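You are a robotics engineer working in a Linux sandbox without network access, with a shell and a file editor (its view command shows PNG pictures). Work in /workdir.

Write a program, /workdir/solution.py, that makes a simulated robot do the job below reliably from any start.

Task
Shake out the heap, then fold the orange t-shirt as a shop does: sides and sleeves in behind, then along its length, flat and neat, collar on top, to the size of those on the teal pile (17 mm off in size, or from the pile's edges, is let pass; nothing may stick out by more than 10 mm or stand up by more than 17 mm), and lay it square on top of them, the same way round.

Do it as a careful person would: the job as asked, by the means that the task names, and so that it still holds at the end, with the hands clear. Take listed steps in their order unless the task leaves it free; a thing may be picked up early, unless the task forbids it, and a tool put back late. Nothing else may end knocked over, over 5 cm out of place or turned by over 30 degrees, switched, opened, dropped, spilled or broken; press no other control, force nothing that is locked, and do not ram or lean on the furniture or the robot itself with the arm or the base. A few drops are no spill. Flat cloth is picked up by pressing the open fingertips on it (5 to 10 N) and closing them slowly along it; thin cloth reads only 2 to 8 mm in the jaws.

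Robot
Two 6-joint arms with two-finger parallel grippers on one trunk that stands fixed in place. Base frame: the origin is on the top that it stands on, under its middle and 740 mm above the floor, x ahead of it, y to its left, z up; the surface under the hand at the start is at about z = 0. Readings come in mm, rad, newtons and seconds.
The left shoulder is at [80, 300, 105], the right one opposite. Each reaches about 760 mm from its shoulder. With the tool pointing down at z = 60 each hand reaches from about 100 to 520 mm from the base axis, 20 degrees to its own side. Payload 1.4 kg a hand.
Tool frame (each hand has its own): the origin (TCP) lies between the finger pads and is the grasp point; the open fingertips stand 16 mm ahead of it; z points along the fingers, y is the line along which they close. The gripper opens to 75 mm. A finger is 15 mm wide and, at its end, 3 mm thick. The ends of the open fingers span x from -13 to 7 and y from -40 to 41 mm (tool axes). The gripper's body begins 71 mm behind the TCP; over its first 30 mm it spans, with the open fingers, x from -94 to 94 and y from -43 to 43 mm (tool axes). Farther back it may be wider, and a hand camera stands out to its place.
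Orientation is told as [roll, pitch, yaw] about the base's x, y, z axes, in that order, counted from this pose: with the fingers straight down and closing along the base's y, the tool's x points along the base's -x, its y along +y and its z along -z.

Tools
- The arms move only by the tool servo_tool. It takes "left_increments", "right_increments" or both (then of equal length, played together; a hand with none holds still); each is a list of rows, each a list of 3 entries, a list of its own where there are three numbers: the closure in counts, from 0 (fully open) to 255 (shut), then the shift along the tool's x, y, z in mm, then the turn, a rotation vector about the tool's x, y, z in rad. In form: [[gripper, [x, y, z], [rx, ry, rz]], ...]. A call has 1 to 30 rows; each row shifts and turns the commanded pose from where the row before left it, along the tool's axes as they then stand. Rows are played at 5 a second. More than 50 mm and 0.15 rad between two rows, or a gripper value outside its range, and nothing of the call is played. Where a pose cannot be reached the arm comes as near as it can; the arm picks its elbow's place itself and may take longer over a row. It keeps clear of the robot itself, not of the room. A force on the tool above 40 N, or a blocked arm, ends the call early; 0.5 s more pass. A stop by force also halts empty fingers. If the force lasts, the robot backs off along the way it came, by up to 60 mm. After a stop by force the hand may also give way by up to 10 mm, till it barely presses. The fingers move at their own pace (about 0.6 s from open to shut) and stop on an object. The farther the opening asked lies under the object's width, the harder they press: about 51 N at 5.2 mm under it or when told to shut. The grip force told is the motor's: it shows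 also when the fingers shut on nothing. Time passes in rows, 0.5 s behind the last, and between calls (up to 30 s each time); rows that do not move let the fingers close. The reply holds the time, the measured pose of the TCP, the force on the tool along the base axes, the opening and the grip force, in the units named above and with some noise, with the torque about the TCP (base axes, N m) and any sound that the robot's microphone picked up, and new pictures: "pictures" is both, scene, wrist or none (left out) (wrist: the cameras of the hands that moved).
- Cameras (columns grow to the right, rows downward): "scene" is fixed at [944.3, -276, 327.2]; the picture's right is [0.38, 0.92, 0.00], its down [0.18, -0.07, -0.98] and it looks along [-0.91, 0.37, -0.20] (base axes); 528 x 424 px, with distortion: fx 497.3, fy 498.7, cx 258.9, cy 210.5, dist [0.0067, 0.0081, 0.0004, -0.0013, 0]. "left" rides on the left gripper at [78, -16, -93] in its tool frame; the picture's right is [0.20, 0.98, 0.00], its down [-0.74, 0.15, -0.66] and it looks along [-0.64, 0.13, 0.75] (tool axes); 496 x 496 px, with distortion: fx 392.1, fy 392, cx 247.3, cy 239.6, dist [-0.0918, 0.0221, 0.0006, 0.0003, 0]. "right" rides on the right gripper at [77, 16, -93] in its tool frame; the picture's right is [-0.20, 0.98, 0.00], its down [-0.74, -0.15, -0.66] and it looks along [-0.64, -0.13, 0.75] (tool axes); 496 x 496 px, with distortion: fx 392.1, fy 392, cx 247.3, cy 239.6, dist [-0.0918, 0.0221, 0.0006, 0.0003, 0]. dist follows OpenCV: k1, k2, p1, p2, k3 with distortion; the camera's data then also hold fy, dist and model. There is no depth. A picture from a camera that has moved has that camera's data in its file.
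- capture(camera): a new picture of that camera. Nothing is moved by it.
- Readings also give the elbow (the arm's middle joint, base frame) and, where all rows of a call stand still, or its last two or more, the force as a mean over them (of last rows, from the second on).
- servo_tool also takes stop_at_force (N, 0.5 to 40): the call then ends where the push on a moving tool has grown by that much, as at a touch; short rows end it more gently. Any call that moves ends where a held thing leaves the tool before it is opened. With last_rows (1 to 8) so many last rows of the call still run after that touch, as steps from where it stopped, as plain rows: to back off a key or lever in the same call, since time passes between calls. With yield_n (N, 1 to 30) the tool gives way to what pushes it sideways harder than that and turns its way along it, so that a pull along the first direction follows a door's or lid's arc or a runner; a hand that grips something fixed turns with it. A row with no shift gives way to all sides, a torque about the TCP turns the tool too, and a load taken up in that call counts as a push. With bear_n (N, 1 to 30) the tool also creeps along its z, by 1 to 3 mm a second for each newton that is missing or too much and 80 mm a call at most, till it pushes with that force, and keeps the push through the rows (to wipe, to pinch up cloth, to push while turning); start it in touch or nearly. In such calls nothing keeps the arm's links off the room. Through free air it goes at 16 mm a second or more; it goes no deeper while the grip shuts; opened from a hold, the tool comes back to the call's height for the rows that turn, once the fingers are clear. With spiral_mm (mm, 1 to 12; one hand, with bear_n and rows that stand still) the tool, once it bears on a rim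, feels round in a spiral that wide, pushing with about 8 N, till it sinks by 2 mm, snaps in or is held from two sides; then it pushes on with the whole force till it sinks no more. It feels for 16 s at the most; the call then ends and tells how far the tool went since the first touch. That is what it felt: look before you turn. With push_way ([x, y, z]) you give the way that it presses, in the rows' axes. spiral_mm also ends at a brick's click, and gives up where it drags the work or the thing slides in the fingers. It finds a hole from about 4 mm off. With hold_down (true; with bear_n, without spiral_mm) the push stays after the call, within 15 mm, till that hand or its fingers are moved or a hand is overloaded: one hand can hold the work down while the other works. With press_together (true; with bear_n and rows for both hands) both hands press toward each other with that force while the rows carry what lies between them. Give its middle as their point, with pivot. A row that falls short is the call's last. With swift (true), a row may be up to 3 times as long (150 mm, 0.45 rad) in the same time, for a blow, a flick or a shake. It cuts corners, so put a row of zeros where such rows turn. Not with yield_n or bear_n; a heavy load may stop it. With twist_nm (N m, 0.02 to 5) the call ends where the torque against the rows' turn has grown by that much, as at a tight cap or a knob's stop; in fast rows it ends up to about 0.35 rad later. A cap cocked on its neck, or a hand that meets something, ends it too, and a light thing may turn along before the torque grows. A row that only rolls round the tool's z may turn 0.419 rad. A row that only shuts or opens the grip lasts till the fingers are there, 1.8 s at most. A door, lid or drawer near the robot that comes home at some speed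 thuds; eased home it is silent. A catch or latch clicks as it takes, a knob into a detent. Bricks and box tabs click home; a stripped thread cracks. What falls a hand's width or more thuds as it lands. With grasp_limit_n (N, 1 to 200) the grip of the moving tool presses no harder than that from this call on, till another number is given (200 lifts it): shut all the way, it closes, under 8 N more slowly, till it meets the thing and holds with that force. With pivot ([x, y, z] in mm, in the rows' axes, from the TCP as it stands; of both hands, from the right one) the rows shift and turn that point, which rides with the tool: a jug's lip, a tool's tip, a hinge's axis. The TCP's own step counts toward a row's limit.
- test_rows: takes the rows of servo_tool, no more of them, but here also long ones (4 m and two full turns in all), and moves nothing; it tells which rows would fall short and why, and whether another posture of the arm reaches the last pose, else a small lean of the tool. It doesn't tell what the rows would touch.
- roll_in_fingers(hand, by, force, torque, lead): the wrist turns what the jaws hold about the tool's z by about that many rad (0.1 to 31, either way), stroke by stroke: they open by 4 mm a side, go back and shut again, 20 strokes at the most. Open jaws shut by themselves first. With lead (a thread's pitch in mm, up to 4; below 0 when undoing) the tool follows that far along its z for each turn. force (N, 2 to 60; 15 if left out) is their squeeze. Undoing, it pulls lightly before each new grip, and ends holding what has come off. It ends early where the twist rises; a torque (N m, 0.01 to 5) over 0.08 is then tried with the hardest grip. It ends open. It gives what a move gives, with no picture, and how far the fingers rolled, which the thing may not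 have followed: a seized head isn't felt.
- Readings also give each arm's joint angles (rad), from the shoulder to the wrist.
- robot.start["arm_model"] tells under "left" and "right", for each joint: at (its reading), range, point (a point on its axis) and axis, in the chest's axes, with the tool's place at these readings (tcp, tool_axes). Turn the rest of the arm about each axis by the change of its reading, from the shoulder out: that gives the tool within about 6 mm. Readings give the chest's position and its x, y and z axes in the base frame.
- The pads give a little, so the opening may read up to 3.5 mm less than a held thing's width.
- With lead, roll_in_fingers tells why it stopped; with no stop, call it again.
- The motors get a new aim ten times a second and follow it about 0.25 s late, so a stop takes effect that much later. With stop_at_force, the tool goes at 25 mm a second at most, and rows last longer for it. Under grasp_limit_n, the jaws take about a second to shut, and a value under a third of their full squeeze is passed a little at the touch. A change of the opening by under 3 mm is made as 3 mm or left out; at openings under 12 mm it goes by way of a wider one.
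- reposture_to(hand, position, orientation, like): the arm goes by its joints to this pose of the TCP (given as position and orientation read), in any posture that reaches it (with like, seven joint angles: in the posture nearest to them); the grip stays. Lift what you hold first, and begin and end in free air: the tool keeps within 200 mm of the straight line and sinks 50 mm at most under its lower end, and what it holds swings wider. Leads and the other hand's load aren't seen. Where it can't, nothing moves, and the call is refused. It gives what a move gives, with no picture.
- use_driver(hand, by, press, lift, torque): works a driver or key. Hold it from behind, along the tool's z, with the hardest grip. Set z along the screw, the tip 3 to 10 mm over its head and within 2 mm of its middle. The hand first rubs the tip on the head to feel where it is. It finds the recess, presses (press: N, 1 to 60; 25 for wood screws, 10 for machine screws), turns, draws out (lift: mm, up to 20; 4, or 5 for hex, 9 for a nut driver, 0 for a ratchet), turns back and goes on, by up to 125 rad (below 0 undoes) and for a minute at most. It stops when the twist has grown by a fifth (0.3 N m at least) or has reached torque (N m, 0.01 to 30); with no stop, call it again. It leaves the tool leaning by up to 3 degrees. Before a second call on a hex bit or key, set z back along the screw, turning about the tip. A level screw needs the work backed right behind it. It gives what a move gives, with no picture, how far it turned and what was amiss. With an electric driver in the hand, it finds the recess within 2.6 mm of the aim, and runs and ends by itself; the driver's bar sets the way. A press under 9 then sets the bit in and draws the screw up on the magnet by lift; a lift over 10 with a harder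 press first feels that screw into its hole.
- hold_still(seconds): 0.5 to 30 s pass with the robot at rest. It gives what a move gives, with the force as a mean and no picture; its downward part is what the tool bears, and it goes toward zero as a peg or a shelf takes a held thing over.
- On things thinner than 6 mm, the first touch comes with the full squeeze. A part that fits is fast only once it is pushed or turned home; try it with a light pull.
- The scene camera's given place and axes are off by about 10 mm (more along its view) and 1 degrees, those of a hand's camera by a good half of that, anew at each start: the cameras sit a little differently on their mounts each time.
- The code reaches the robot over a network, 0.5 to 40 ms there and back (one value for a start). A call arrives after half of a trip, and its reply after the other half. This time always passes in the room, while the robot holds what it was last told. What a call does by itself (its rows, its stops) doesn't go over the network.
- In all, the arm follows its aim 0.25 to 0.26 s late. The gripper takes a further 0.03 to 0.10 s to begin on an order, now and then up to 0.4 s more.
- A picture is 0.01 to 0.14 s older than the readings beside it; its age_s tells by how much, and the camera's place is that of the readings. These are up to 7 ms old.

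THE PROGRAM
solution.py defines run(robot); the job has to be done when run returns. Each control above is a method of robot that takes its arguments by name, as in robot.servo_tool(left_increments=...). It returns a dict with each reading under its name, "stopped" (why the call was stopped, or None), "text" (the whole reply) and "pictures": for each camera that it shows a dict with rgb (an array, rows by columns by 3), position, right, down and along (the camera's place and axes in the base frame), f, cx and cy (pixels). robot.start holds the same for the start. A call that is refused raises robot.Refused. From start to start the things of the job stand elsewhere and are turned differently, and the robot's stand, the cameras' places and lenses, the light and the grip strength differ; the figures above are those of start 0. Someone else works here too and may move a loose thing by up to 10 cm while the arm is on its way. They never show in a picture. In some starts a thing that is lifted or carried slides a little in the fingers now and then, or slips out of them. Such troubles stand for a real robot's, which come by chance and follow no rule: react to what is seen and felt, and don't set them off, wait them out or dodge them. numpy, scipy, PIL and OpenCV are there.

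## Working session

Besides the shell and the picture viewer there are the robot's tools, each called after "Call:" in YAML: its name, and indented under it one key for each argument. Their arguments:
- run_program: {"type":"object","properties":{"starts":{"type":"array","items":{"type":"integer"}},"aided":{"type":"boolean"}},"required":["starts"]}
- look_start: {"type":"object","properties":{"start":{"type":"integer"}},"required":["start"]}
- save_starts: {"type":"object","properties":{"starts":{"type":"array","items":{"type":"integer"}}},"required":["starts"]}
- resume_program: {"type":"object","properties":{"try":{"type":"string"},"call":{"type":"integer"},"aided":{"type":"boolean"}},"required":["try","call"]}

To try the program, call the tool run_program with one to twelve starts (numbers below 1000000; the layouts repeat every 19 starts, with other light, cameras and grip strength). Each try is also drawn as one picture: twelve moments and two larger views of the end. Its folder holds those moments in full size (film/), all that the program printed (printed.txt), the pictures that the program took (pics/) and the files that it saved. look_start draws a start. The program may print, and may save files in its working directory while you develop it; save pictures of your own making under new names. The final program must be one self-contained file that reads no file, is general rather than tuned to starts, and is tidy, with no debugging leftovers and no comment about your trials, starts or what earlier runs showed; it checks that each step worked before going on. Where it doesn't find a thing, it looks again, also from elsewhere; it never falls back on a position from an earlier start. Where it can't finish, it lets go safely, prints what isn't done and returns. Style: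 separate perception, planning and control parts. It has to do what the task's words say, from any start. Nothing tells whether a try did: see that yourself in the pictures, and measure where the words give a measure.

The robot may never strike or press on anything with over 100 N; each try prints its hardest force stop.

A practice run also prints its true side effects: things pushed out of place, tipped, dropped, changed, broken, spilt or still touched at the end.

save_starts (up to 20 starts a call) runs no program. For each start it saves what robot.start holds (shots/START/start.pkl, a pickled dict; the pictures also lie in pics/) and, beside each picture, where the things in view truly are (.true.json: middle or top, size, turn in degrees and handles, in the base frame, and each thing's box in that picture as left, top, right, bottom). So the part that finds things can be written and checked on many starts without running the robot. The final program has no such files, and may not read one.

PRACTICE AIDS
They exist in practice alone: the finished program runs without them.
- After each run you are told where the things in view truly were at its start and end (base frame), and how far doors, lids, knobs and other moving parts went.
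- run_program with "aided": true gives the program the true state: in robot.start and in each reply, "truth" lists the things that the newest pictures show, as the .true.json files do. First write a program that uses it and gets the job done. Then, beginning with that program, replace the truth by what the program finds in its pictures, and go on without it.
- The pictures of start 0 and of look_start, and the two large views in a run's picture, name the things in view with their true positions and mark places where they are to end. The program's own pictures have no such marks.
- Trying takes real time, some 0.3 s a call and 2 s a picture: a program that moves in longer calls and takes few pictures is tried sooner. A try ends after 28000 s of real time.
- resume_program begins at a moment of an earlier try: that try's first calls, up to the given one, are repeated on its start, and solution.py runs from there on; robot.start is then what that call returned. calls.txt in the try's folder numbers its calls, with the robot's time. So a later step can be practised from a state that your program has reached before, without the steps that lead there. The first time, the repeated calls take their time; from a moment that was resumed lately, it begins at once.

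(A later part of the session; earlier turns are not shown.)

View /workdir/tmp.png

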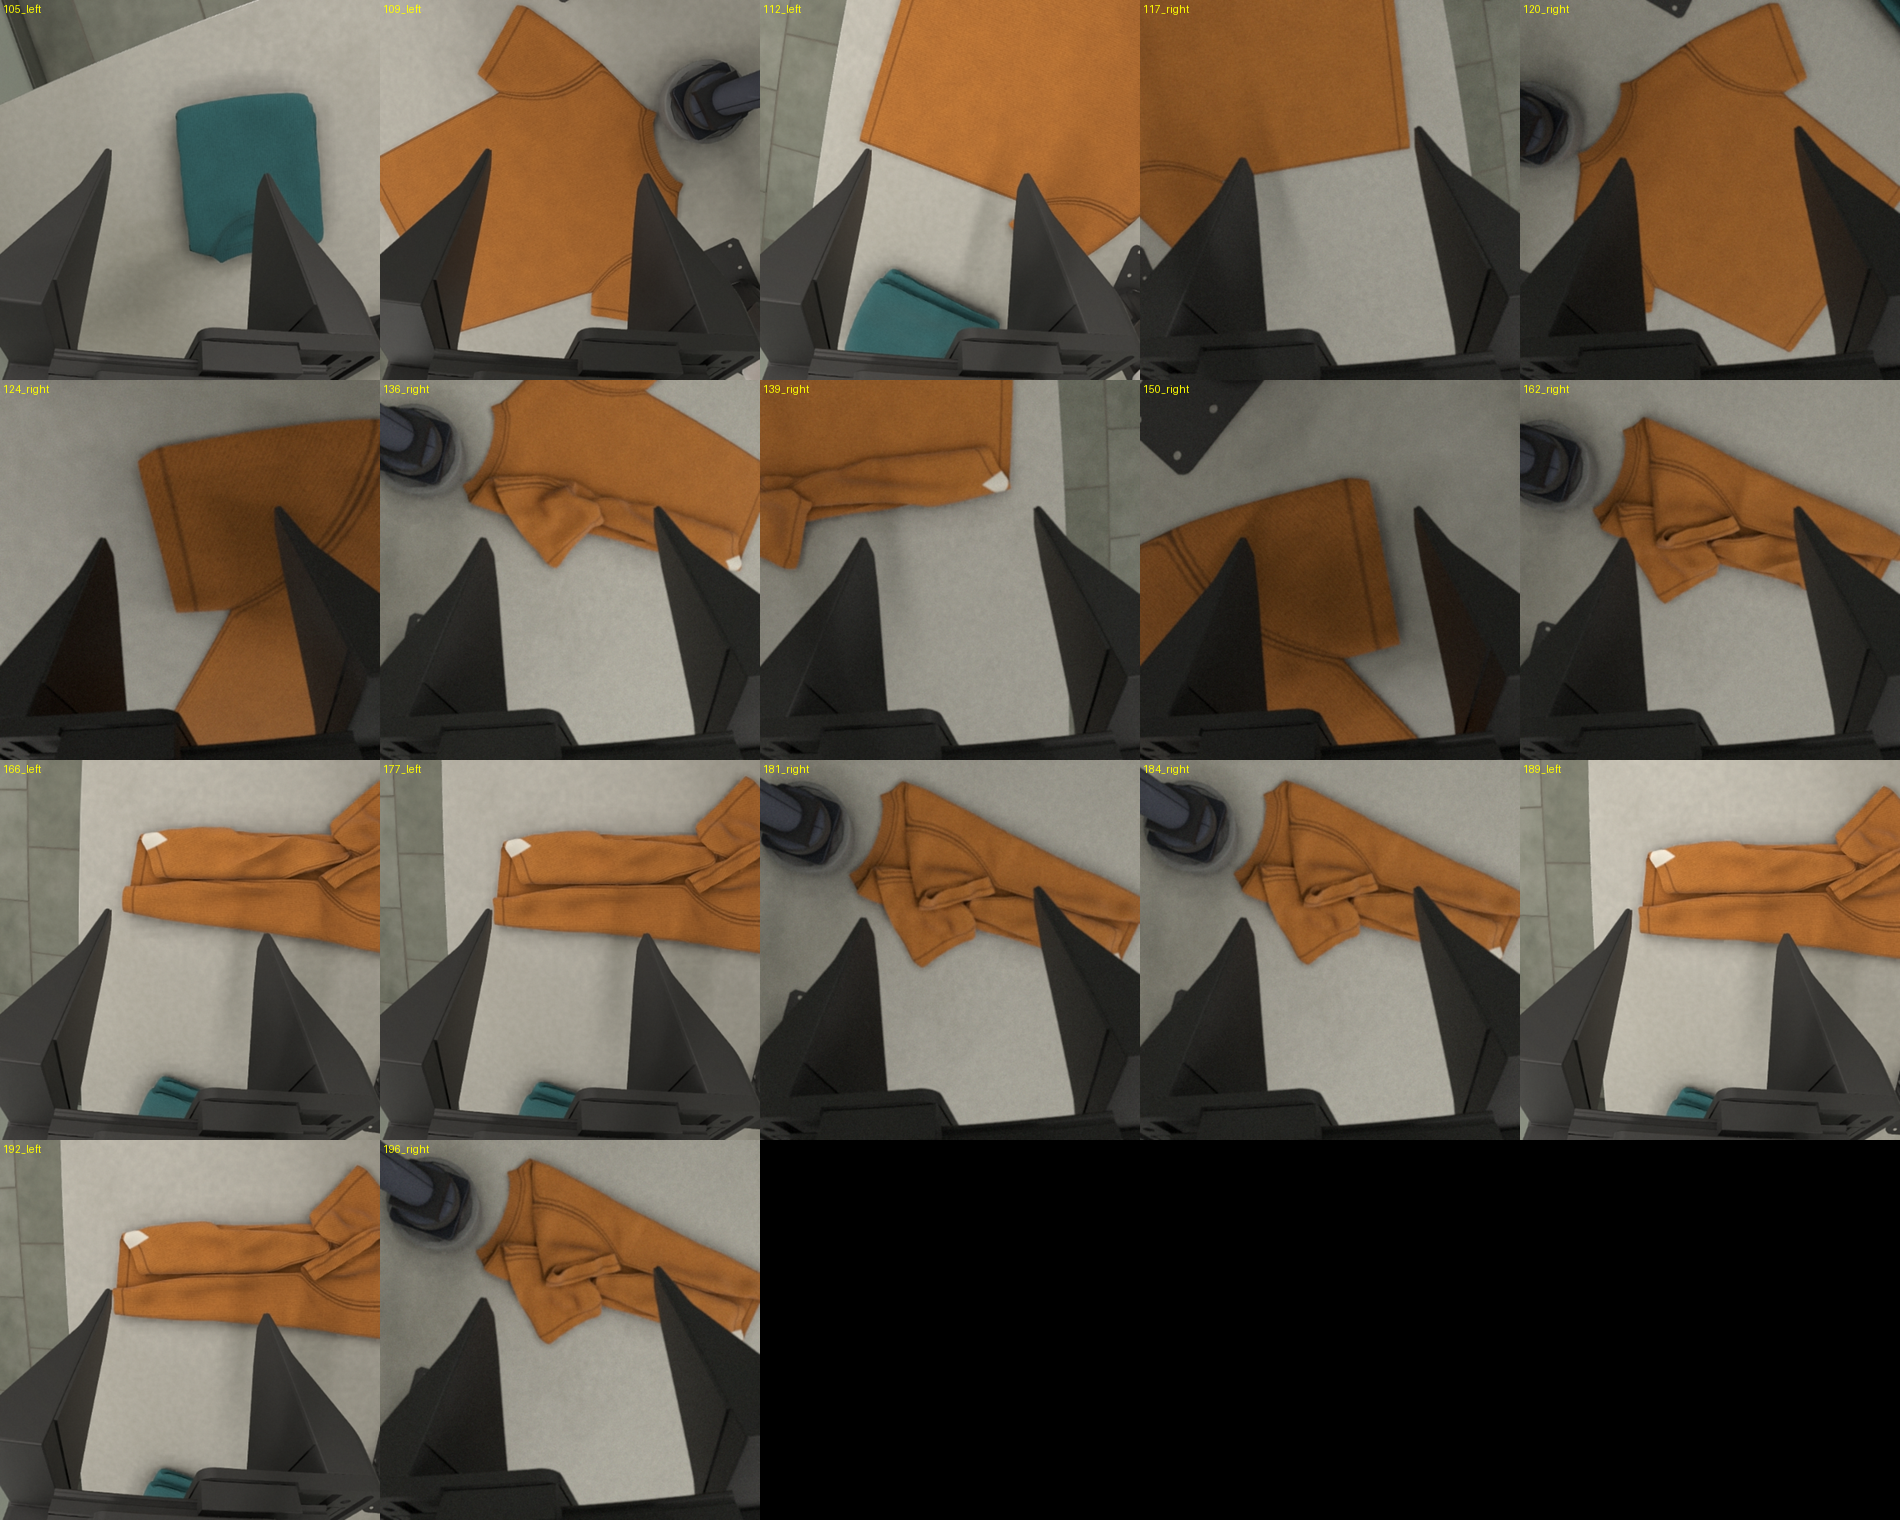

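View /workdir/runs/064_start121/film.png

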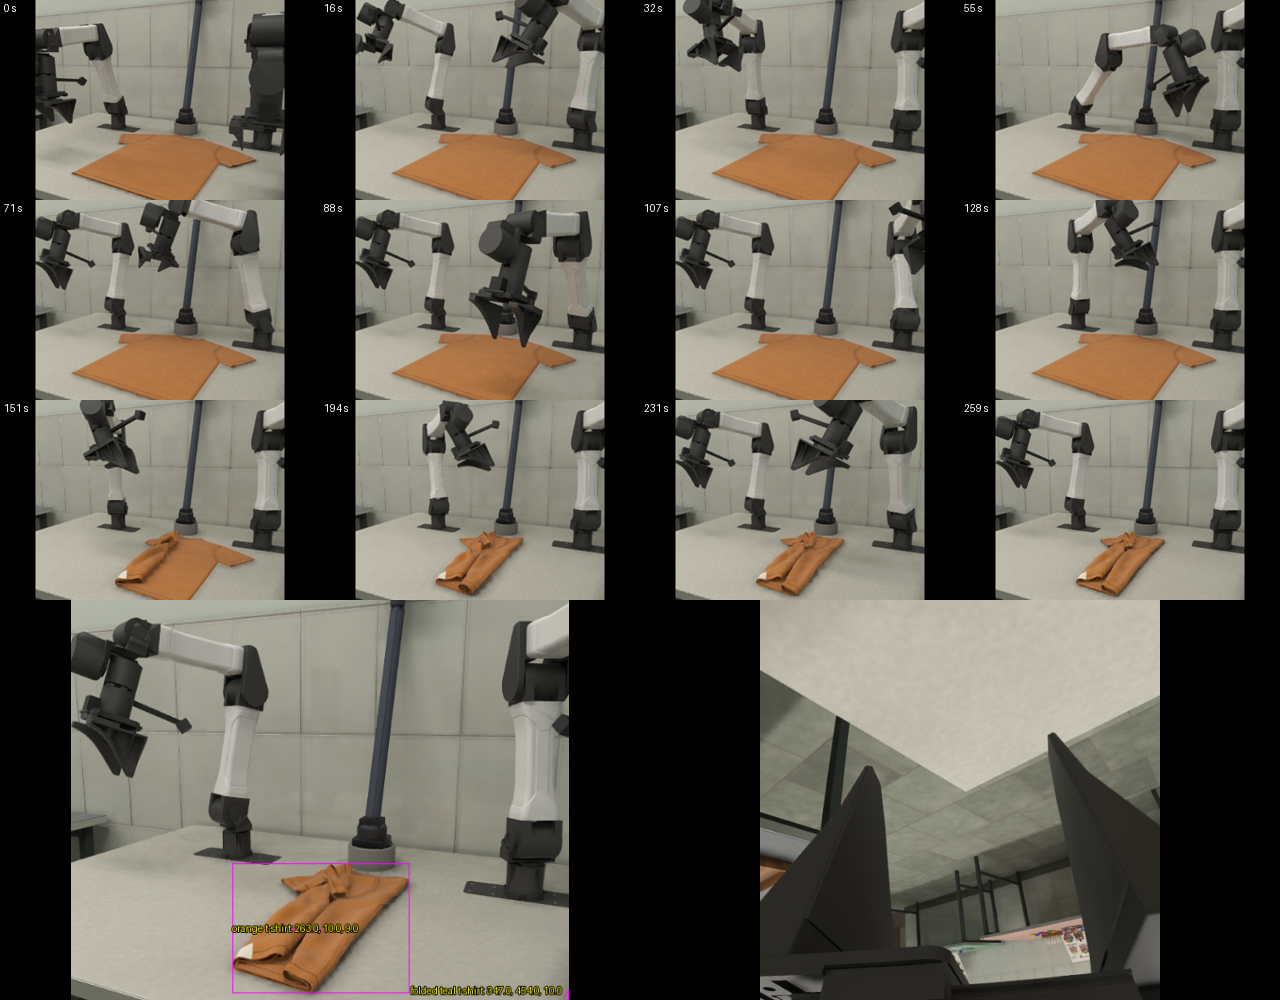

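```bash
cd /workdir; ls runs | tail -20; ls runs/064_start121; sed -n 95,140p runs/064_start121/calls.txt | cut -c1-260
```

```text
063_start111
063_start112
063_start113
063_start114
063_start115
063_start116
063_start117
063_start118
064_start119
064_start120
064_start121
064_start122
064_start123
064_start124
064_start125
064_start126
064_start127
064_start128
064_start129
064_start130
calls.txt
film
film.png
pics
printed.txt
solution.py
95 124.3 s servo_tool
96 125.0 s servo_tool
97 126.5 s servo_tool
98 127.2 s servo_tool
99 128.0 s servo_tool
100 131.2 s servo_tool
101 131.9 s servo_tool
102 132.7 s servo_tool
103 134.1 s servo_tool
104 134.9 s servo_tool
105 135.8 s servo_tool
106 137.8 s servo_tool
107 141.6 s servo_tool
108 142.7 s servo_tool
109 144.5 s servo_tool
110 146.3 s servo_tool
111 147.0 s servo_tool
112 147.8 s servo_tool
113 149.2 s servo_tool
114 149.9 s servo_tool
115 150.7 s servo_tool
116 153.4 s servo_tool
117 160.1 s servo_tool
118 166.7 s servo_tool
119 173.2 s servo_tool
120 175.6 s servo_tool
121 178.2 s servo_tool
122 179.0 s servo_tool
123 179.7 s servo_tool
124 181.1 s servo_tool
125 181.9 s servo_tool
126 182.8 s servo_tool
127 184.8 s servo_tool
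128 188.8 s servo_tool
129 189.9 s servo_tool
130 191.7 s servo_tool
131 194.1 s servo_tool
132 194.8 s servo_tool
133 195.6 s servo_tool
134 198.0 s servo_tool
135 200.6 s servo_tool
136 201.3 s servo_tool
137 202.1 s servo_tool
138 204.7 s servo_tool
139 211.3 s servo_tool
140 217.8 s servo_tool
```

```bash
cd /workdir; wc -l src/*.py solution.py; cat src/f_job.py
```

```text
   190 src/a_head.py
   210 src/b2_plan.py
   301 src/b3_moves.py
   112 src/b4_room.py
   405 src/b_percept.py
   261 src/c_control.py
   177 src/e_skills.py
   308 src/f_job.py
   137 src/x_dev.py
  1964 solution.py
  4065 total


# ---------------------------------------------------------------- the job

class Job:
    """The steps in their order. Each looks first, has a few tries, and checks what it did."""
    TRIES, LET_PASS = 3, 17.0

    def __init__(self, robot):
        self.driver = Driver(robot)
        self.eyes = Eyes(self.driver)
        self.hands = Hands(self.driver, self.eyes)
        self.postures = self.driver.postures
        self.room = self.pile = None
        self.shirt, self.folded = None, []      # the shirt's frame and its folded sides, till it is folded in half
        self.excess = 0.0                       # by which the side that was folded last came out too wide
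        self.packet = self.toes = None

    def steps(self):
        return [("finding the shirt and the pile", self.survey),
                ("laying the shirt out within reach", self.spread_out),
                *(("folding in a side and its sleeve", lambda side=side: self.fold_side(side)) for side in SideFold.ORDER),
                ("folding the shirt along its length", self.fold_in_half),
                ("turning it the same way round as the pile", self.turn_packet),
                ("laying it on the pile", self.lay_on_pile),
                ("flattening it square on the pile", self.finish)]

    # ---- looking

    def survey(self):
        """Look over the table, find the flat shirt and calibrate both arms on it; then find the pile."""
        arms, views = self.driver.arms, []
        for _ in range(self.TRIES):
            views += self.eyes.sweep()
            shirt, _, _ = match_outline(whole_table(views, CLOTH_Z), OUTLINE, np.radians(np.arange(-180, 180, 4)))
            if shirt is not None:
                corners = shirt.world([[410, 140], [410, -140], [120, 190], [120, -190]])
                views += self.eyes.study("right", corners) + self.eyes.study("left", corners)
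                self.shirt, misfit = calibrate(arms, views, self.eyes.learn_fingers(views), shirt)
                if misfit < 3.0:
                    break
                for arm in arms.values():
                    arm.errors = Arm.USUAL
                views = []
        else:
            raise Trouble("no orange shirt was found lying open")
        self.room = Room(arms, self.shirt)
        self.find_pile(rough_pile(views))

    def find_pile(self, guess):
        for _ in range(self.TRIES):
            guess = guess or rough_pile(self.eyes.sweep())
            if guess is not None:
                views = self.eyes.look_round(guess.origin)
                self.pile = fit_pile(views, guess)
                if self.pile and np.linalg.norm(self.pile.frame.origin - guess.origin) < 30:
                    self.room.set_pile(self.pile)
                    self.postures.obstacles = pile_as_balls(self.pile)
                    return
                guess = rough_pile(views)
        raise Trouble("the teal pile was not found")

    def find_cloth(self, guess, outline, z):
        """Look at the cloth where it should be, and farther afield if it isn't all there. Returns frame and views."""
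        low, high = outline.min(0), outline.max(0)
        middle, spread = (low + high) / 2, np.maximum((high - low) / 2 - [110, 170], [0, 0])
        spots = [middle + spread * way for way in ([-1, -1], [1, -1], [1, 1], [-1, 1])[:2 ** np.sum(spread > 20)]]
        frame = guess
        for swing, least in ((40, 0.8), (80, 0.8), (80, 0.7)):
            angles = guess.angle + np.radians(np.arange(-swing, swing + 1, 4))
            views = self.eyes.look_over(frame.world(spots))
            found, agreement, cover = match_outline(whole_table(views, z), outline, angles)
            if agreement > least and cover > 0.8 * least and np.linalg.norm(found.world(middle) - frame.world(middle)) < 50:
                return found, self.eyes.fill_in(views, found.world(outline))
            if found is None:
                found = match_outline(whole_table(self.eyes.sweep(), z), outline, angles)[0]
            frame = found or frame
        raise Trouble("the shirt does not lie as it should")

    def find_shirt(self):
        frame, views = self.find_cloth(self.shirt, shirt_outline(self.folded), CLOTH_Z)
        self.shirt = refit(views, frame, self.folded)
        return views

    def find_strip(self):
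        """The shirt with both sides folded in, as wide as it is at the shoulders."""
        points = cloth_points(self.find_shirt(), self.shirt, 5.5)
        strip = fit_piece(points, self.shirt.angle)
        low, high = side_edges(points, strip.collar, [CollarFold.GRIP_U + 4])[0]
        aside = (low + high) / 2
        return Piece(strip.frame.at([0, aside / 2], -aside / strip.length), strip.length, high - low)

    def find_packet(self):
        frame, views = self.find_cloth(self.packet.frame, 0.95 * self.pile.outline, 12.0)
        views += [self.eyes.look_at(hand, frame.origin) for hand in HANDS if self.driver.arms[hand] is not views[0].arm]
        self.packet = fit_piece(cloth_points(views, frame, 12.0), frame.angle)

    # ---- bringing the cloth within reach

    def slide_to(self, piece, end, z, force):
        """Slide a piece to another frame, or half way there if no hand can do that. Returns the frame it went to."""
        for goal in (end, piece.frame.toward(end, 2)[1]):
            slide = plan_slide(self.postures, piece, goal, z)
            if slide:
                return goal if self.hands.slide(slide, force) else piece.frame
        raise Trouble("no hand can slide the shirt")

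    def place_shirt(self, strains):
        """Slide the open shirt to where these moves are easy. Returns False if there is no such place."""
        for _ in range(self.TRIES):
            now = worst_strain(strains, self.postures, self.shirt, 25.0)
            if now < 12.0:
                break
            outline = shirt_outline(self.folded)
            place = self.room.best_place(self.shirt, outline, np.linspace(-0.3, 0.3, 7), np.arange(-160, 161, 20),
                                         strains, 20.0)
            if place is None or now < 25.0 and np.abs(place.world(outline) - self.shirt.world(outline)).max() < 25:
                return place is not None
            low, high = np.clip([outline.min(0), outline.max(0)], [0, -166], [434, 166])
            middle = (low + high) / 2
            body = Piece(self.shirt.at(middle), *(high - low))
            self.shirt = self.slide_to(body, place.at(middle), CLOTH_Z, 6.0).at(-middle)
            self.find_shirt()
        return True

    def spread_out(self):
        """Put the shirt where all its folds can be made, or else both side folds."""
        self.find_shirt()
        sides = [side_strain(side) for side in SideFold.ORDER]
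        self.place_shirt(sides + [collar_strain(436.0, 172.0, 201.0)]) or self.place_shirt(sides)

    def place_strip(self):
        """Slide the strip to where both hands can fold it, with room for them beside the pile."""
        for _ in range(self.TRIES):
            strip = self.find_strip()
            strains = [collar_strain(strip.length, strip.width)]
            now = worst_strain(strains, self.postures, strip.frame, 300.0)
            place = now > 10 and self.room.best_place(strip.frame, strip.outline, np.linspace(-0.9, 0.9, 13),
                                                      np.arange(-200, 201, 25), strains, min(60.0, now - 15), 100.0)
            if not place or np.abs(place.world(strip.outline) - strip.frame.world(strip.outline)).max() < 15:
                return strip
            self.shirt = self.slide_to(strip, place, 8.0, 7.0).at(strip.frame.local(self.shirt.origin))
        return self.find_strip()

    # ---- folding

    def fold_side(self, side):
        fold = SideFold(side, self.excess)
        for attempt in range(self.TRIES):
            if attempt:
                self.find_shirt()
            self.place_shirt([side_strain(side)])
            if self.take_sleeve_over(fold) and self.press_side(fold):
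                return
        raise Trouble("the sleeve could not be taken over")

    def take_sleeve_over(self, fold):
        driver, hands, shirt = self.driver, self.hands, self.shirt
        hand = fold.plan(self.postures, shirt, hands.FEASIBLE)[1]
        view, = self.eyes.look_from(hands.prepare({hand: fold.outline(shirt)}, 55.0))
        sleeve, agreement = find_part([view], shirt, fold.sleeve, 75, 24, 0.2, cell=1.0)
        if agreement < 0.5:
            return False
        landed = hands.pinch(hand, lambda share_open: fold.grip(sleeve, share_open))
        tip, tool = driver.pose(hand)
        if not hands.holding(1.0, hands=[hand]):
            hands.rise(hand, opening=20.0)
            return False
        dragged = Frame(shirt.origin + tip[:2] - landed, shirt.angle)
        driver.follow({hand: fold.course(dragged, sleeve, tool, tip[:2], sleeve.local(landed), 16)})
        hands.let_go(hand, -fold.onward @ shirt.axes)
        return True

    def press_side(self, fold):
        """Check the new fold and pat it flat. Returns False if the side still lies open."""
        side, stations = fold.side, np.linspace(25, 415, 8)
        views = self.eyes.look_over(self.shirt.world([[110, 20 * side], [340, 20 * side]]))
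        self.shirt = refit(views, self.shirt, self.folded + [side])
        edge = side * side_edges(cloth_points(views, self.shirt, 8.0), self.shirt, stations)[:, int(side > 0)]
        if edge.max() > fold.line + 45:
            return False
        self.folded.append(side)
        self.excess = np.median(edge[:3]) - fold.line
        along = np.c_[stations, np.polyval(np.polyfit(stations, edge, 1), stations) - 12][::-1]
        spots = np.vstack([along, [[100, 15], [120, -35], [160, -5]]]) * [1, side]
        self.hands.pat(self.shirt.world(spots), CLOTH_Z, 35.0 + 10 * len(self.folded))
        return True

    def fold_in_half(self):
        hands = self.hands
        for _ in range(self.TRIES):
            strip = self.place_strip()
            fold = CollarFold(strip)
            hands.begin(fold.outline())
            if hands.nip(fold) and hands.holding(1.0):
                break
            hands.slip_out(fold.held)
        else:
            raise Trouble("the shoulders could not be taken")
        arch = fold.arch(32)
        if not hands.move(goals_of(arch)):
            raise Trouble("the arms were stopped over the fold")
        hands.slip_out({hand: course[-1] for hand, course in arch.items()})
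        self.packet = Piece(strip.frame.at([strip.length / 2 - 85, 0], np.pi), 230.0, strip.width + 4)
        self.find_packet()
        if abs(self.packet.length - self.pile.length) > 45:
            raise Trouble("the fold did not halve the shirt")
        hands.pat(self.packet.frame.world(in_pairs([[-30, 58], [10, 58], [50, 58]])), 8.0, 55.0)
        self.find_packet()

    # ---- stacking

    def turn_packet(self):
        """Turn the packet on the table till its collar is toward the robot and both hands can carry it."""
        for left in range(self.TRIES + 1, -1, -1):
            packet = self.packet
            if self.toes is None:
                turned = replace(packet, frame=Frame(packet.frame.origin, self.pile.frame.angle / 4 - 0.45))
                self.toes = Carry.best_toes(Postures(self.driver.arms), turned, self.pile)
            if self.toes is None:
                raise Trouble("the pile is out of reach")
            strains = [carry_strain(packet, self.pile, self.toes)]
            now = worst_strain(strains, self.postures, packet.frame, 300.0)
            place = now > 25 and left and self.room.best_place(
                packet.frame, packet.outline, wrap(np.arange(-0.75, 0.35, 0.15) - packet.frame.angle),
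                np.arange(-120, 121, 30), [tolerant(strains[0], 0.1)], min(80.0, now - 15))
            if not place:
                return
            beyond = place.at([0, 0], 0.06 * (place.angle - packet.frame.angle))    # the cloth lags behind the fingers
            self.packet = replace(packet, frame=self.slide_to(packet, beyond, 8.0, 8.0))
            self.find_packet()

    def take_up_packet(self):
        """Scoop the packet up and lift it off the table. Returns the carry, and where the hands now are."""
        hands = self.hands
        for attempt in range(self.TRIES):
            self.find_pile(self.pile.frame)
            self.find_packet()
            self.turn_packet()
            carry = Carry(self.driver.arms, self.packet, self.pile, self.toes, 6.0 + 6.0 * attempt)
            hands.begin(carry.outline())
            if hands.scoop(carry) and hands.holding((5.5, 4.5, 1.0)[attempt]):
                hands.bias = {hand: np.zeros(3) for hand in HANDS}
                low = carry.slack(carry.held, 65.0)
                if hands.glide(carry.held, low, 6) and hands.holding(1.0):
                    return carry, low
                hands.glide(low, carry.held, 6)
            hands.slip_out(carry.held)
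        raise Trouble("the folded shirt could not be taken up")

    def lay_on_pile(self):
        hands = self.hands
        carry, low = self.take_up_packet()
        early, past = carry.lying(carry.SHORT), carry.lying(carry.PAST)
        up, over = (carry.slack(poses, carry.HEIGHT) for poses in (carry.held, early))
        near = carry.slack(early, PILE_TOP + 60)
        for first, second, steps in ((low, up, 6), (up, over, 20), (over, near, 5)):
            if not hands.glide(first, second, steps) or not hands.holding(1.0):
                raise Trouble("the folded shirt was lost on the way")
        hands.correct({hand: jaws.goal() for hand, jaws in near.items()}, (1, 1, 1))
        for first, second, steps in ((near, early, 6), (early, past, 7), (past, carry.laid, 2)):
            hands.glide(first, second, steps)
        laid, short = dict(carry.laid), carry.short_hand()
        if short:                           # it lets go first, and the other one draws the shirt the rest of the way
            hands.slip_out({short: laid.pop(short)})
            hands.glide(laid, carry.square, 5)
            laid = {hand: carry.square[hand] for hand in laid}
        hands.slip_out(laid)

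    def finish(self):
        """Pat the shirt flat and square its edges. Pats come in pairs and keep off the edges, which they would spread."""
        pile, spots, nudges = self.pile, [[30, 55], [-10, 55], [-50, 55], [70, 55], [30, 20]], []
        for round_ in range(self.TRIES + 1):
            for nudge in nudges:
                self.hands.nudge(nudge)
            self.hands.pat(pile.frame.world(in_pairs(spots)), PILE_TOP + 10, 60.0)
            views = self.eyes.look_round(pile.frame.origin)
            uv = footprint(views, pile.frame, ORANGE, np.arange(PILE_TOP + 6, PILE_TOP + 30, 4))
            if len(uv) < 5000:
                raise Trouble("the shirt does not lie on the pile")
            top = height_map(views, pile.frame, np.arange(PILE_TOP, PILE_TOP + 56, 1.5))
            spots = np.clip(peaks(top, PILE_TOP + 32, 24.0)[:4, :2], [-80, -58], [80, 58])
            nudges = Nudge.needed(pile, pile.frame.world(uv), 8.0) if round_ < 2 else []
            if not len(spots) and not nudges:
                break
        self.eyes.park(*HANDS)
        self.judge(uv, top[:, 2].max(initial=PILE_TOP) - PILE_TOP)

    def judge(self, uv, thickness):
        """Hold the points that the shirt covers, and its greatest thickness, against the teal shirts."""
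        size, wanted = np.ptp(uv, axis=0), np.array([self.pile.length, self.pile.width])
        off = np.abs(np.r_[-uv.min(0), uv.max(0)] - np.tile(wanted, 2) / 2).max()
        print(f"The shirt lies on the pile, {size[0]:.0f} by {size[1]:.0f} mm and at most {thickness:.0f} mm thick; "
              f"its edges are at most {off:.0f} mm off the pile's.")
        if max(off, *np.abs(size - wanted), thickness - FOLDED_THICKNESS) > self.LET_PASS:
            raise Trouble("the shirt does not lie flat and square")


def run(robot):
    job = Job(robot)
    steps = job.steps()
    for number, (_, step) in enumerate(steps):
        try:
            step()
        except (Trouble, robot.Refused) as trouble:
            print(f"Stopped: {trouble}. Not done: " + "; ".join(name for name, _ in steps[number:]) + ".")
            job.hands.put_down()
            return
```

```bash
cd /workdir; cat src/e_skills.py src/c_control.py
```

```text
class Hands:
    """What the hands do to cloth: pinch, scoop, let go, pat and slide."""
    FEASIBLE = 110.0

    def __init__(self, driver, eyes):
        self.driver, self.eyes, self.postures = driver, eyes, driver.postures
        self.flipped, self.bias = (), {}

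    def paths(self, courses, start=None):
        """Joint paths along goals, with the fingers' order and the corrections found for this move."""
        fitted = {hand: [(goal.flipped() if hand in self.flipped else goal).shifted(self.bias[hand]) for goal in course]
                  for hand, course in courses.items()}
        return self.postures.follow(fitted, start or self.driver.aim)[0]

    def move(self, courses, push=0.0):
        """Follow goals, pressing down with so many newtons. Returns whether that ran to its end."""
        arms = self.driver.arms
        return self.driver.play({hand: [(arms[hand].pressing(q, push), opening) for q, opening in path]
                                 for hand, path in self.paths(courses).items()})

    def glide(self, first, second, steps):
        return self.move(goals_of({hand: first[hand].toward(second[hand], steps) + [second[hand]] for hand in first}))

    def correct(self, goals, axes=(1, 1, 0)):
        """Aim the next moves off by most of what the hands now miss these goals by."""
        for hand, goal in goals.items():
            self.bias[hand] = self.bias[hand] + 0.7 * np.clip(goal.tip - self.driver.pose(hand)[0], -12, 12) * axes

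    def prepare(self, outline, height=70.0):
        """Clear the way for a move and choose its postures. Returns the readings above its beginning."""
        self.eyes.park(*(other_hand(hand) for hand in outline))
        cost, q, self.flipped = self.postures.search(outline)
        if cost > self.FEASIBLE:
            raise Trouble("the arms cannot reach")
        self.bias = {hand: np.zeros(3) for hand in HANDS}
        rising = {hand: [course[0].shifted(z * UP) for z in (height / 2, height)] for hand, course in outline.items()}
        return {hand: path[-1][0] for hand, path in self.paths(rising, {**self.driver.aim, **q}).items()}

    def begin(self, outline, height=70.0):
        """Bring the hands to hover over the beginning of a move."""
        first = {hand: course[0] for hand, course in outline.items()}
        lowest = height + min(goal.tip[2] for goal in first.values())
        openings = {hand: goal.opening for hand, goal in first.items()}
        if not self.driver.travel(self.prepare(outline, height), openings, lowest):
            raise Trouble("the way was blocked")

    def descend(self, goals, last=14.0):
        """Come down to just over these goals, and take out what the hands miss them by."""
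        arrived = self.move({hand: [goal.shifted(z * UP) for z in (45, 30, last, last)] for hand, goal in goals.items()})
        self.correct(goals)
        return arrived

    def holding(self, thinnest, thickest=np.inf, hands=HANDS):
        return all(thinnest < self.driver.width(hand) < thickest for hand in hands)

    def pinch(self, hand, grip):
        """Press the open fingertips on the cloth and close them slowly. Returns where the inner one landed."""
        self.descend({hand: grip(1.0)})
        self.move({hand: [grip(1.0)]})
        self.move({hand: [grip(1.0)] * 2}, 7.0)
        outward = unit(grip(1.0).tip - grip(0.0).tip)
        landed = self.driver.pose(hand)[0] - outward * self.driver.width(hand) / 2
        self.move({hand: [grip(share).shifted(-8 * outward) for share in (*np.linspace(1, 0, 7)[1:], 0)]}, 7.0)
        return landed[:2]

    def nip(self, fold):
        """Stand the outer fingers on the table beside the cloth's edges, close them over those, and lift a little."""
        shut = {hand: replace(jaws.moved(-6), opening=0.0) for hand, jaws in fold.open.items()}
        return (self.descend({hand: jaws.goal() for hand, jaws in fold.open.items()})
                and self.move(goals_of({hand: [jaws.moved(0, 6), jaws, jaws] for hand, jaws in fold.open.items()}), 0.5)
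                and self.move(goals_of({hand: jaws.toward(shut[hand], 6) + [shut[hand]]
                                        for hand, jaws in fold.open.items()}), 1.0)
                and self.glide(shut, fold.held, 3))

    def scoop(self, carry):
        """Slide the lower fingers under the packet's sides, close the upper ones down on it, and lift a little."""
        def course(poses):
            return goals_of({hand: [pose[hand] for pose in poses] for hand in HANDS})

        deepest = carry.BITE + carry.DEEPER         # the cloth's edge gives way at first, before it rides up
        going_in = [carry.scooping(depth) for depth in (-carry.gap, *np.linspace(-carry.gap, deepest, 10), deepest,
                                                        *np.linspace(deepest, carry.BITE, 3))]
        closing = [carry.scooping(carry.BITE, 0, share) for share in (*np.linspace(1, 0, 8)[1:], 0)]
        if not (self.descend({hand: jaws.goal() for hand, jaws in going_in[0].items()}, 10.0)
                and self.move(course(going_in), carry.PUSH) and self.move(course(closing), 2.0)):
            return False
        carry.taken({hand: self.driver.pose(hand) for hand in HANDS})
        return self.glide(carry.scooping(carry.BITE, 3, 0), carry.held, 4)

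    def slip_out(self, poses, out=45.0, rise=6.0):
        """Open the upper fingers and draw the lower ones out from under the cloth's sides."""
        courses = {}
        for hand, jaws in poses.items():
            wide = replace(jaws.opened(26.0), care=1.0)
            across, along = out * heading(wide.toe + wide.skew)
            away = replace(wide, u=wide.u - along, v=wide.v + across, z=wide.z + rise)
            courses[hand] = jaws.toward(wide, 2) + [wide] + wide.toward(away, 6) + away.toward(away.moved(5, 70), 2)
        self.move(goals_of(courses))

    def let_go(self, hand, way):
        """Open a pinch and draw the fingers back out of the cloth."""
        driver = self.driver
        driver.play({hand: driver.still(hand, 2, 34.0)})
        back = driver.aimed(hand)[0] + lifted(30 * way, 15)
        driver.follow({hand: driver.straight(hand, back, 4) + driver.straight(hand, back + 50 * UP, 1)})

    def pat(self, points, z, height, force=6.0):
        """Press the cloth flat at these points, with the hand that reaches them best."""
        driver, options = self.driver, []
        for hand in HANDS:
            arm, stands, total = driver.arms[hand], [], 0.0
            for point in points:
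                across = cross(UP, lifted(unit(point - arm.foot), 0))
                goal = Goal(lifted(point, z), [(TOOL_Y, across, 60), (TOOL_Z, -UP, 20)])
                q, miss, cost = self.postures.solve({hand: goal}, {hand: arm.seed(point, 0.0)}, stay=1.0)
                total += min(10 * miss + cost, 100)
                if 10 * miss + cost < 40:
                    stands.append((goal.tip, q[hand]))
            options.append((total, hand, stands))
        _, hand, stands = min(options, key=lambda option: option[0])
        arm, path = driver.arms[hand], []
        for tip, low in stands:
            tool = arm.true_pose(low)[1]
            wishes = [(TOOL_Y, tool[:, 1], 60), (TOOL_Z, tool[:, 2], 20)]
            near, middle, top = (self.postures.solve({hand: Goal(tip + up * UP, wishes)}, {hand: low})[0][hand]
                                 for up in (6, 0.45 * height, height))
            press = arm.pressing(low, force)
            path += [(q, 20.0) for q in (top, top, middle, near, press, press, middle, top)]
        self.eyes.park(other_hand(hand))
        if path and driver.travel({hand: path[0][0]}, {hand: 20.0}, z + height + 25):
            driver.play({hand: path})

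    def slide(self, slide, force):
        """Press on the cloth and take it along over the table. Returns whether that ran to its end."""
        self.begin(slide.outline())
        steps = int(max(np.linalg.norm(slide.end.origin - slide.start.origin) / 12,
                        abs(slide.end.angle - slide.start.angle) * slide.radius / 12)) + 2
        courses = slide.courses(steps)
        done = (self.descend({hand: course[0] for hand, course in courses.items()}, 25.0)
                and self.move({hand: [course[0].shifted(8 * UP)] for hand, course in courses.items()})
                and self.move({hand: course[:1] + course + course[-1:] for hand, course in courses.items()}, force))
        self.rise(*courses)
        return done

    def nudge(self, nudge):
        """Push an edge in, and draw back from it before rising."""
        cost, hand = min((self.postures.search({hand: nudge.outline()})[0], hand) for hand in HANDS)
        if cost > 40:
            return
        self.begin({hand: nudge.outline()})
        outside, near = nudge.overhang + nudge.GAP, nudge.overhang + 7
        if self.move({hand: [nudge.goal(outside).shifted(z * UP) for z in (45, 25, 10, 0)] + [nudge.goal(near)] * 2}):
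            self.correct({hand: nudge.goal(near)}, (1, 1, 1))
            self.move({hand: [nudge.goal(out) for out in (*np.linspace(near, -nudge.GIVE, 6), -nudge.GIVE)]})
            self.move({hand: [nudge.goal(out) for out in (2, 12, 24)]})
        self.rise(hand)

    def rise(self, *hands, opening=None):
        """Stop pressing and go straight up."""
        driver = self.driver
        tips = {hand: driver.pose(hand)[0] for hand in hands}
        driver.follow({hand: [goal for up in (5, 12, 35, 75) for goal in driver.straight(hand, tip + up * UP, 1, opening)]
                       for hand, tip in tips.items()})

    def put_down(self):
        """Lower what the hands may hold, open them and go clear."""
        driver = self.driver
        shut = {hand: driver.aimed(hand) for hand in HANDS if driver.opening[hand] < 5}
        if shut:
            low = {hand: lifted(tip, min(tip[2], PILE_TOP + 25)) for hand, (tip, _) in shut.items()}
            driver.follow({hand: driver.straight(hand, low[hand], 8) for hand in shut})
            driver.play({hand: driver.still(hand, 3, 30.0) for hand in shut})
            driver.follow({hand: driver.straight(hand, low[hand] - 45 * tool[:, 2], 5) for hand, (_, tool) in shut.items()})
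            self.rise(*shut)
        self.eyes.park(*HANDS)


# ---------------------------------------------------------------- control

def other_hand(hand):
    return HANDS[hand == HANDS[0]]


def closure(opening):
    return int(np.clip(round(255 * (1 - opening / FULL_OPEN)), 0, 255))


class Driver:
    """Moves the arms along paths given in true coordinates, and keeps what they report.

    A path is a list of (joint readings, opening in mm), one for each row.
    """
    ROW_MM, ROW_RAD = 48.0, 0.145

    def __init__(self, robot):
        self.robot, self.reply = robot, robot.start
        chest = np.array(self.reply["chest position"])
        self.arms = {hand: Arm(self.reply["arm_model"][hand], chest) for hand in HANDS}
        self.postures, self.aim, self.told = Postures(self.arms), {}, {}
        self.opening, self.adrift = dict.fromkeys(HANDS, FULL_OPEN), set()
        for hand in HANDS:
            self.take_up(hand)

    def joints(self, hand):
        return np.array(self.reply[hand + "_joint angles"])[Arm.JOINTS]

    def pose(self, hand):
        return self.arms[hand].true_pose(self.joints(hand))

    def aimed(self, hand):
        return self.arms[hand].true_pose(self.aim[hand])

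    def width(self, hand):
        return self.reply[hand + "_gripper_width"]

    def take_up(self, hand):
        """Count the next rows from where the hand stands."""
        self.aim[hand] = self.joints(hand)
        self.told[hand] = self.arms[hand].chain(self.aim[hand])[:2]

    def anchor(self, hand):
        """After a call that was cut short, the arm's aim is only roughly known. In free air, give it anew."""
        self.take_up(hand)
        (tcp, tool), like = self.told[hand], np.insert(self.aim[hand], 2, 0.0)
        try:
            self.reply = self.robot.reposture_to(hand=hand, position=tcp.tolist(), like=like.tolist(),
                                                 orientation=Rotation.from_matrix(tool @ TOOL_DOWN).as_euler("xyz").tolist())
            self.adrift.remove(hand)
        except self.robot.Refused:
            pass

    def rows_between(self, hand, first, second, pace=1.0):
        (p0, r0), (p1, r1) = (self.arms[hand].chain(q)[:2] for q in (first, second))
        return max(np.linalg.norm(p1 - p0) / self.ROW_MM, np.linalg.norm(turn_between(r0, r1)) / self.ROW_RAD) / pace

    def play(self, paths, pictures="none", swift=False, **options):
        """Play the hands' paths together. Returns whether they were played to the end as asked."""
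        count = max(len(path) for path in paths.values())
        paths = {hand: path + path[-1:] * (count - len(path)) for hand, path in paths.items()}
        last, steps = {hand: self.aim[hand] for hand in paths}, []
        for k in range(count):
            for parts in itertools.count(1):
                cuts = {hand: np.linspace(last[hand], path[k][0], parts + 1) for hand, path in paths.items()}
                if all(self.rows_between(hand, *pair, 3 if swift else 1) <= 1
                       for hand, cut in cuts.items() for pair in zip(cut, cut[1:])):
                    break
            steps += [{hand: (cuts[hand][part + 1], path[k][1]) for hand, path in paths.items()} for part in range(parts)]
            last = {hand: path[k][0] for hand, path in paths.items()}
        if swift:
            options["swift"] = True
        for first in range(0, len(steps), 30):
            rows = {hand + "_increments": [self.row(hand, *step[hand]) for step in steps[first:first + 30]]
                    for hand in paths}
            self.reply = self.robot.servo_tool(pictures=pictures if first + 30 >= len(steps) else "none",
                                               **rows, **options)
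            if self.reply["stopped"] or "hand out of reach" in self.reply["text"]:
                self.postures.body_gap += 6 * ("meet the robot's body" in self.reply["text"] and self.postures.body_gap < 30)
                self.adrift.update(paths)
                for hand in paths:
                    self.take_up(hand)
                return False
        return True

    def row(self, hand, q, opening):
        (p0, r0), (p1, r1) = self.told[hand], self.arms[hand].chain(q)[:2]
        self.told[hand], self.aim[hand], self.opening[hand] = (p1, r1), q, opening
        return [closure(opening), (r0.T @ (p1 - p0)).tolist(), (r0.T @ turn_between(r0, r1)).tolist()]

    def travel(self, ends, openings=None, lowest=75.0):
        """Take empty hands through free air to these readings: together, or else singly by their parking places."""
        def singly(places):
            return all([self.fly({hand: places[hand]}, openings, lowest) for hand in ends])

        parked = dict.fromkeys(ends, Arm.PARK)
        return (self.fly(ends, openings, lowest)
                or any((singly(parked) or singly(parked)) and singly(ends) for _ in range(2)))

    def fly(self, ends, openings, lowest):
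        for hand in self.adrift & set(ends):
            self.anchor(hand)
        routes, _ = self.postures.transit(ends, self.aim, lowest)
        count = len(next(iter(routes.values())))
        paths, last = {hand: [] for hand in ends}, dict(self.aim)
        for k in range(count):
            rows = int(max(self.rows_between(hand, last[hand], routes[hand][k], 2) for hand in ends)) + 1
            for hand in ends:
                opening = (openings or self.opening)[hand]
                paths[hand] += [(q, opening) for q in np.linspace(last[hand], routes[hand][k], rows + 1)[1:]]
                last[hand] = routes[hand][k]
        return self.play({hand: path + path[-1:] for hand, path in paths.items()}, swift=True)

    def follow(self, courses, pictures="none", **options):
        """Take the hands along lists of goals."""
        paths, miss, _ = self.postures.follow(courses, self.aim)
        return self.play(paths, pictures, **options) and miss < 8

    def straight(self, hand, tip, rows, opening=None):
        """Goals along a straight line, with the tool as it stands."""
        start, tool = self.aimed(hand)
        wishes = [(TOOL_Y, tool[:, 1], 100), (TOOL_Z, tool[:, 2], 30)]
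        return [Goal(place, wishes, self.opening[hand] if opening is None else opening)
                for place in np.linspace(start, tip, rows + 1)[1:]]

    def still(self, hand, rows=1, opening=None):
        return [(self.aim[hand], self.opening[hand] if opening is None else opening)] * rows


class Eyes:
    """Aims the hand cameras and takes views."""
    WRISTS = (1.44, 1.2, 1.9), (1.44, 1.94, -1.9)               # rolled either way, the camera looks down
    ASLANT = (1.44, 0.85, 1.9), (1.2, 1.2, 1.9), (1.44, 1.55, 1.9)
    FREE_RAY = np.array([0.0, -0.25, 1.0])                      # the middle of what the fingers leave free
    HEIGHT = 410.0

    def __init__(self, driver):
        self.driver, self.mount, self.fingers = driver, {}, {}
        for hand in HANDS:
            place, axes = View(driver.reply["pictures"][hand]).given
            tcp, tool = driver.told[hand]
            self.mount[hand] = tool.T @ (place - tcp) - TIP, tool.T @ axes

    def posture_for(self, hand, target, wrist):
        """Joint readings, with the wrist's as given, from which the hand's camera looks down on the target."""
        arm, (place, axes) = self.driver.arms[hand], self.mount[hand]

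        def misfit(q):
            tip, tool = arm.true_pose(np.r_[q, wrist])
            eye, ray = tip + tool @ place, tool @ axes @ self.FREE_RAY
            hit = eye[:2] - ray[:2] * eye[2] / min(ray[2], -0.2)
            return np.r_[hit - target, 2 * (eye[2] - self.HEIGHT), 3000 * (q[1] - np.clip(q[1], -0.42, 0.45))]

        q = np.array([bearing(target - arm.foot) * arm.axes[0, 2] - 0.35 * np.sign(wrist[2]), -0.2, 1.5])
        for _ in range(12):
            residual, jacobian = slopes(misfit, q)
            q = q - np.clip(np.linalg.lstsq(jacobian, residual, rcond=None)[0], -0.25, 0.25)
        return self.driver.postures.cleared(hand, np.r_[q, wrist])

    def park(self, *hands):
        away = [hand for hand in hands if np.abs(self.driver.aim[hand] - Arm.PARK).max() > 0.05]
        if away:
            self.driver.travel({hand: Arm.PARK for hand in away}, dict.fromkeys(away, FULL_OPEN))

    def look_from(self, postures):
        """Move the given hands to these joint readings and take their cameras' views.

        A picture taken while the arm still twitches is misplaced, so two in a row have to agree.
        """
        driver, views = self.driver, []
        driver.travel(postures, dict.fromkeys(postures, FULL_OPEN))
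        for _ in range(4):
            driver.play({hand: driver.still(hand, 1, FULL_OPEN) for hand in postures}, "wrist")
            before, views = views, [self.view(hand) for hand in postures]
            if before and all(map(View.agrees_with, before, views)):
                break
        return views

    def view(self, hand):
        driver = self.driver
        view = View(driver.reply["pictures"][hand], driver.arms[hand], driver.joints(hand))
        if hand in self.fingers:
            view.labels[self.fingers[hand]] = HIDDEN
        for other in HANDS:
            tcp, _, points, _ = driver.arms[other].chain(driver.joints(other))
            foot = lifted(points[0], 0)
            view.hide_links([foot, *points[1:3]] if other == hand else [foot, *points[1:], tcp])
        return view

    def look_at(self, hand, target, wrist=WRISTS[0]):
        self.park(other_hand(hand))
        return self.look_from({hand: self.posture_for(hand, np.asarray(target), wrist)})[0]

    def handiest(self, point):
        return min(HANDS, key=lambda hand: abs(np.linalg.norm(point - self.driver.arms[hand].foot) - 390))

    def look_over(self, points):
        """Views of these points, each by the hand that sees it best; the hand that is out begins."""
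        order = sorted(HANDS, key=lambda hand: -np.abs(self.driver.aim[hand] - Arm.PARK).max())
        return [self.look_at(hand, point) for hand in order for point in points if self.handiest(point) == hand]

    def fill_in(self, views, outline):
        """These views, and others of what they leave hidden of an outline on the table."""
        points = np.linspace(outline, np.roll(outline, 1, 0), 12).reshape(1, -1, 2)
        points = np.dstack([points, np.full(points.shape[:2], CLOTH_Z)])
        for wrist in (self.WRISTS[1], self.ASLANT[0]):
            hidden = points[np.all([view.sample(view.labels, points) == HIDDEN for view in views], 0), :2]
            if len(hidden):
                target = np.median(hidden, 0)
                views = views + [self.look_at(self.handiest(target), target, wrist)]
        return views

    def look_round(self, middle):
        """Views of a folded shirt from three sides, and one from over its far end."""
        hand = self.handiest(middle)
        away = unit(middle - self.driver.arms[hand].foot)
        return ([self.look_at(hand, middle + 15 * away, wrist) for wrist in self.ASLANT]
                + [self.look_at(hand, middle + 120 * away)])

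    def sweep(self):
        """Views of all the table within reach."""
        def swung(angle):
            return np.r_[angle, -0.2, 1.45, self.WRISTS[0]]

        self.park(*HANDS)
        views = [view for angle in (-0.9, -0.35, 0.1) for view in self.look_from(dict.fromkeys(HANDS, swung(angle)))]
        for hand in HANDS:
            self.driver.travel({other_hand(hand): swung(-0.6)})
            views += self.look_from({hand: swung(0.6)})
        return views

    def study(self, hand, points):
        """Views of these points from many postures, high and low, from which the arm's errors show."""
        arm, views = self.driver.arms[hand], []
        reach = np.linalg.norm(points - arm.foot, axis=1)
        for wrist in self.WRISTS:
            views += [self.look_at(hand, points[k], wrist) for k in np.argsort(reach * -wrist[2]) if 230 < reach[k] < 700]
        for k in {np.abs(reach - distance).argmin() for distance in (230, 400, 520)}:
            out = unit(points[k] - arm.foot)
            tip = arm.foot + out * np.clip(reach[k] - 40, 220, 500)
            goal = Goal(lifted(tip, 130), [(TOOL_Y, cross(UP, lifted(out, 0)), 50),
                                           (TOOL_Z, unit(lifted(0.42 * out, -1)), 50)])
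            q, miss, _ = self.driver.postures.solve({hand: goal}, {hand: arm.seed(tip, 0.0)}, stay=1.0)
            if miss < 2 and reach[k] < 640:
                self.park(other_hand(hand))
                views += self.look_from(q)
        return views

    def learn_fingers(self, views):
        """Blank each hand's own fingers in its views from now on. Returns where their tips show."""
        tips = {}
        for hand in HANDS:
            own = [view for view in views if view.arm is self.driver.arms[hand]]
            mask, tips[hand] = find_fingers(own)
            self.fingers[hand] = grown(mask, 3)
            for view in own:
                view.labels[self.fingers[hand]] = HIDDEN
        return tips
```

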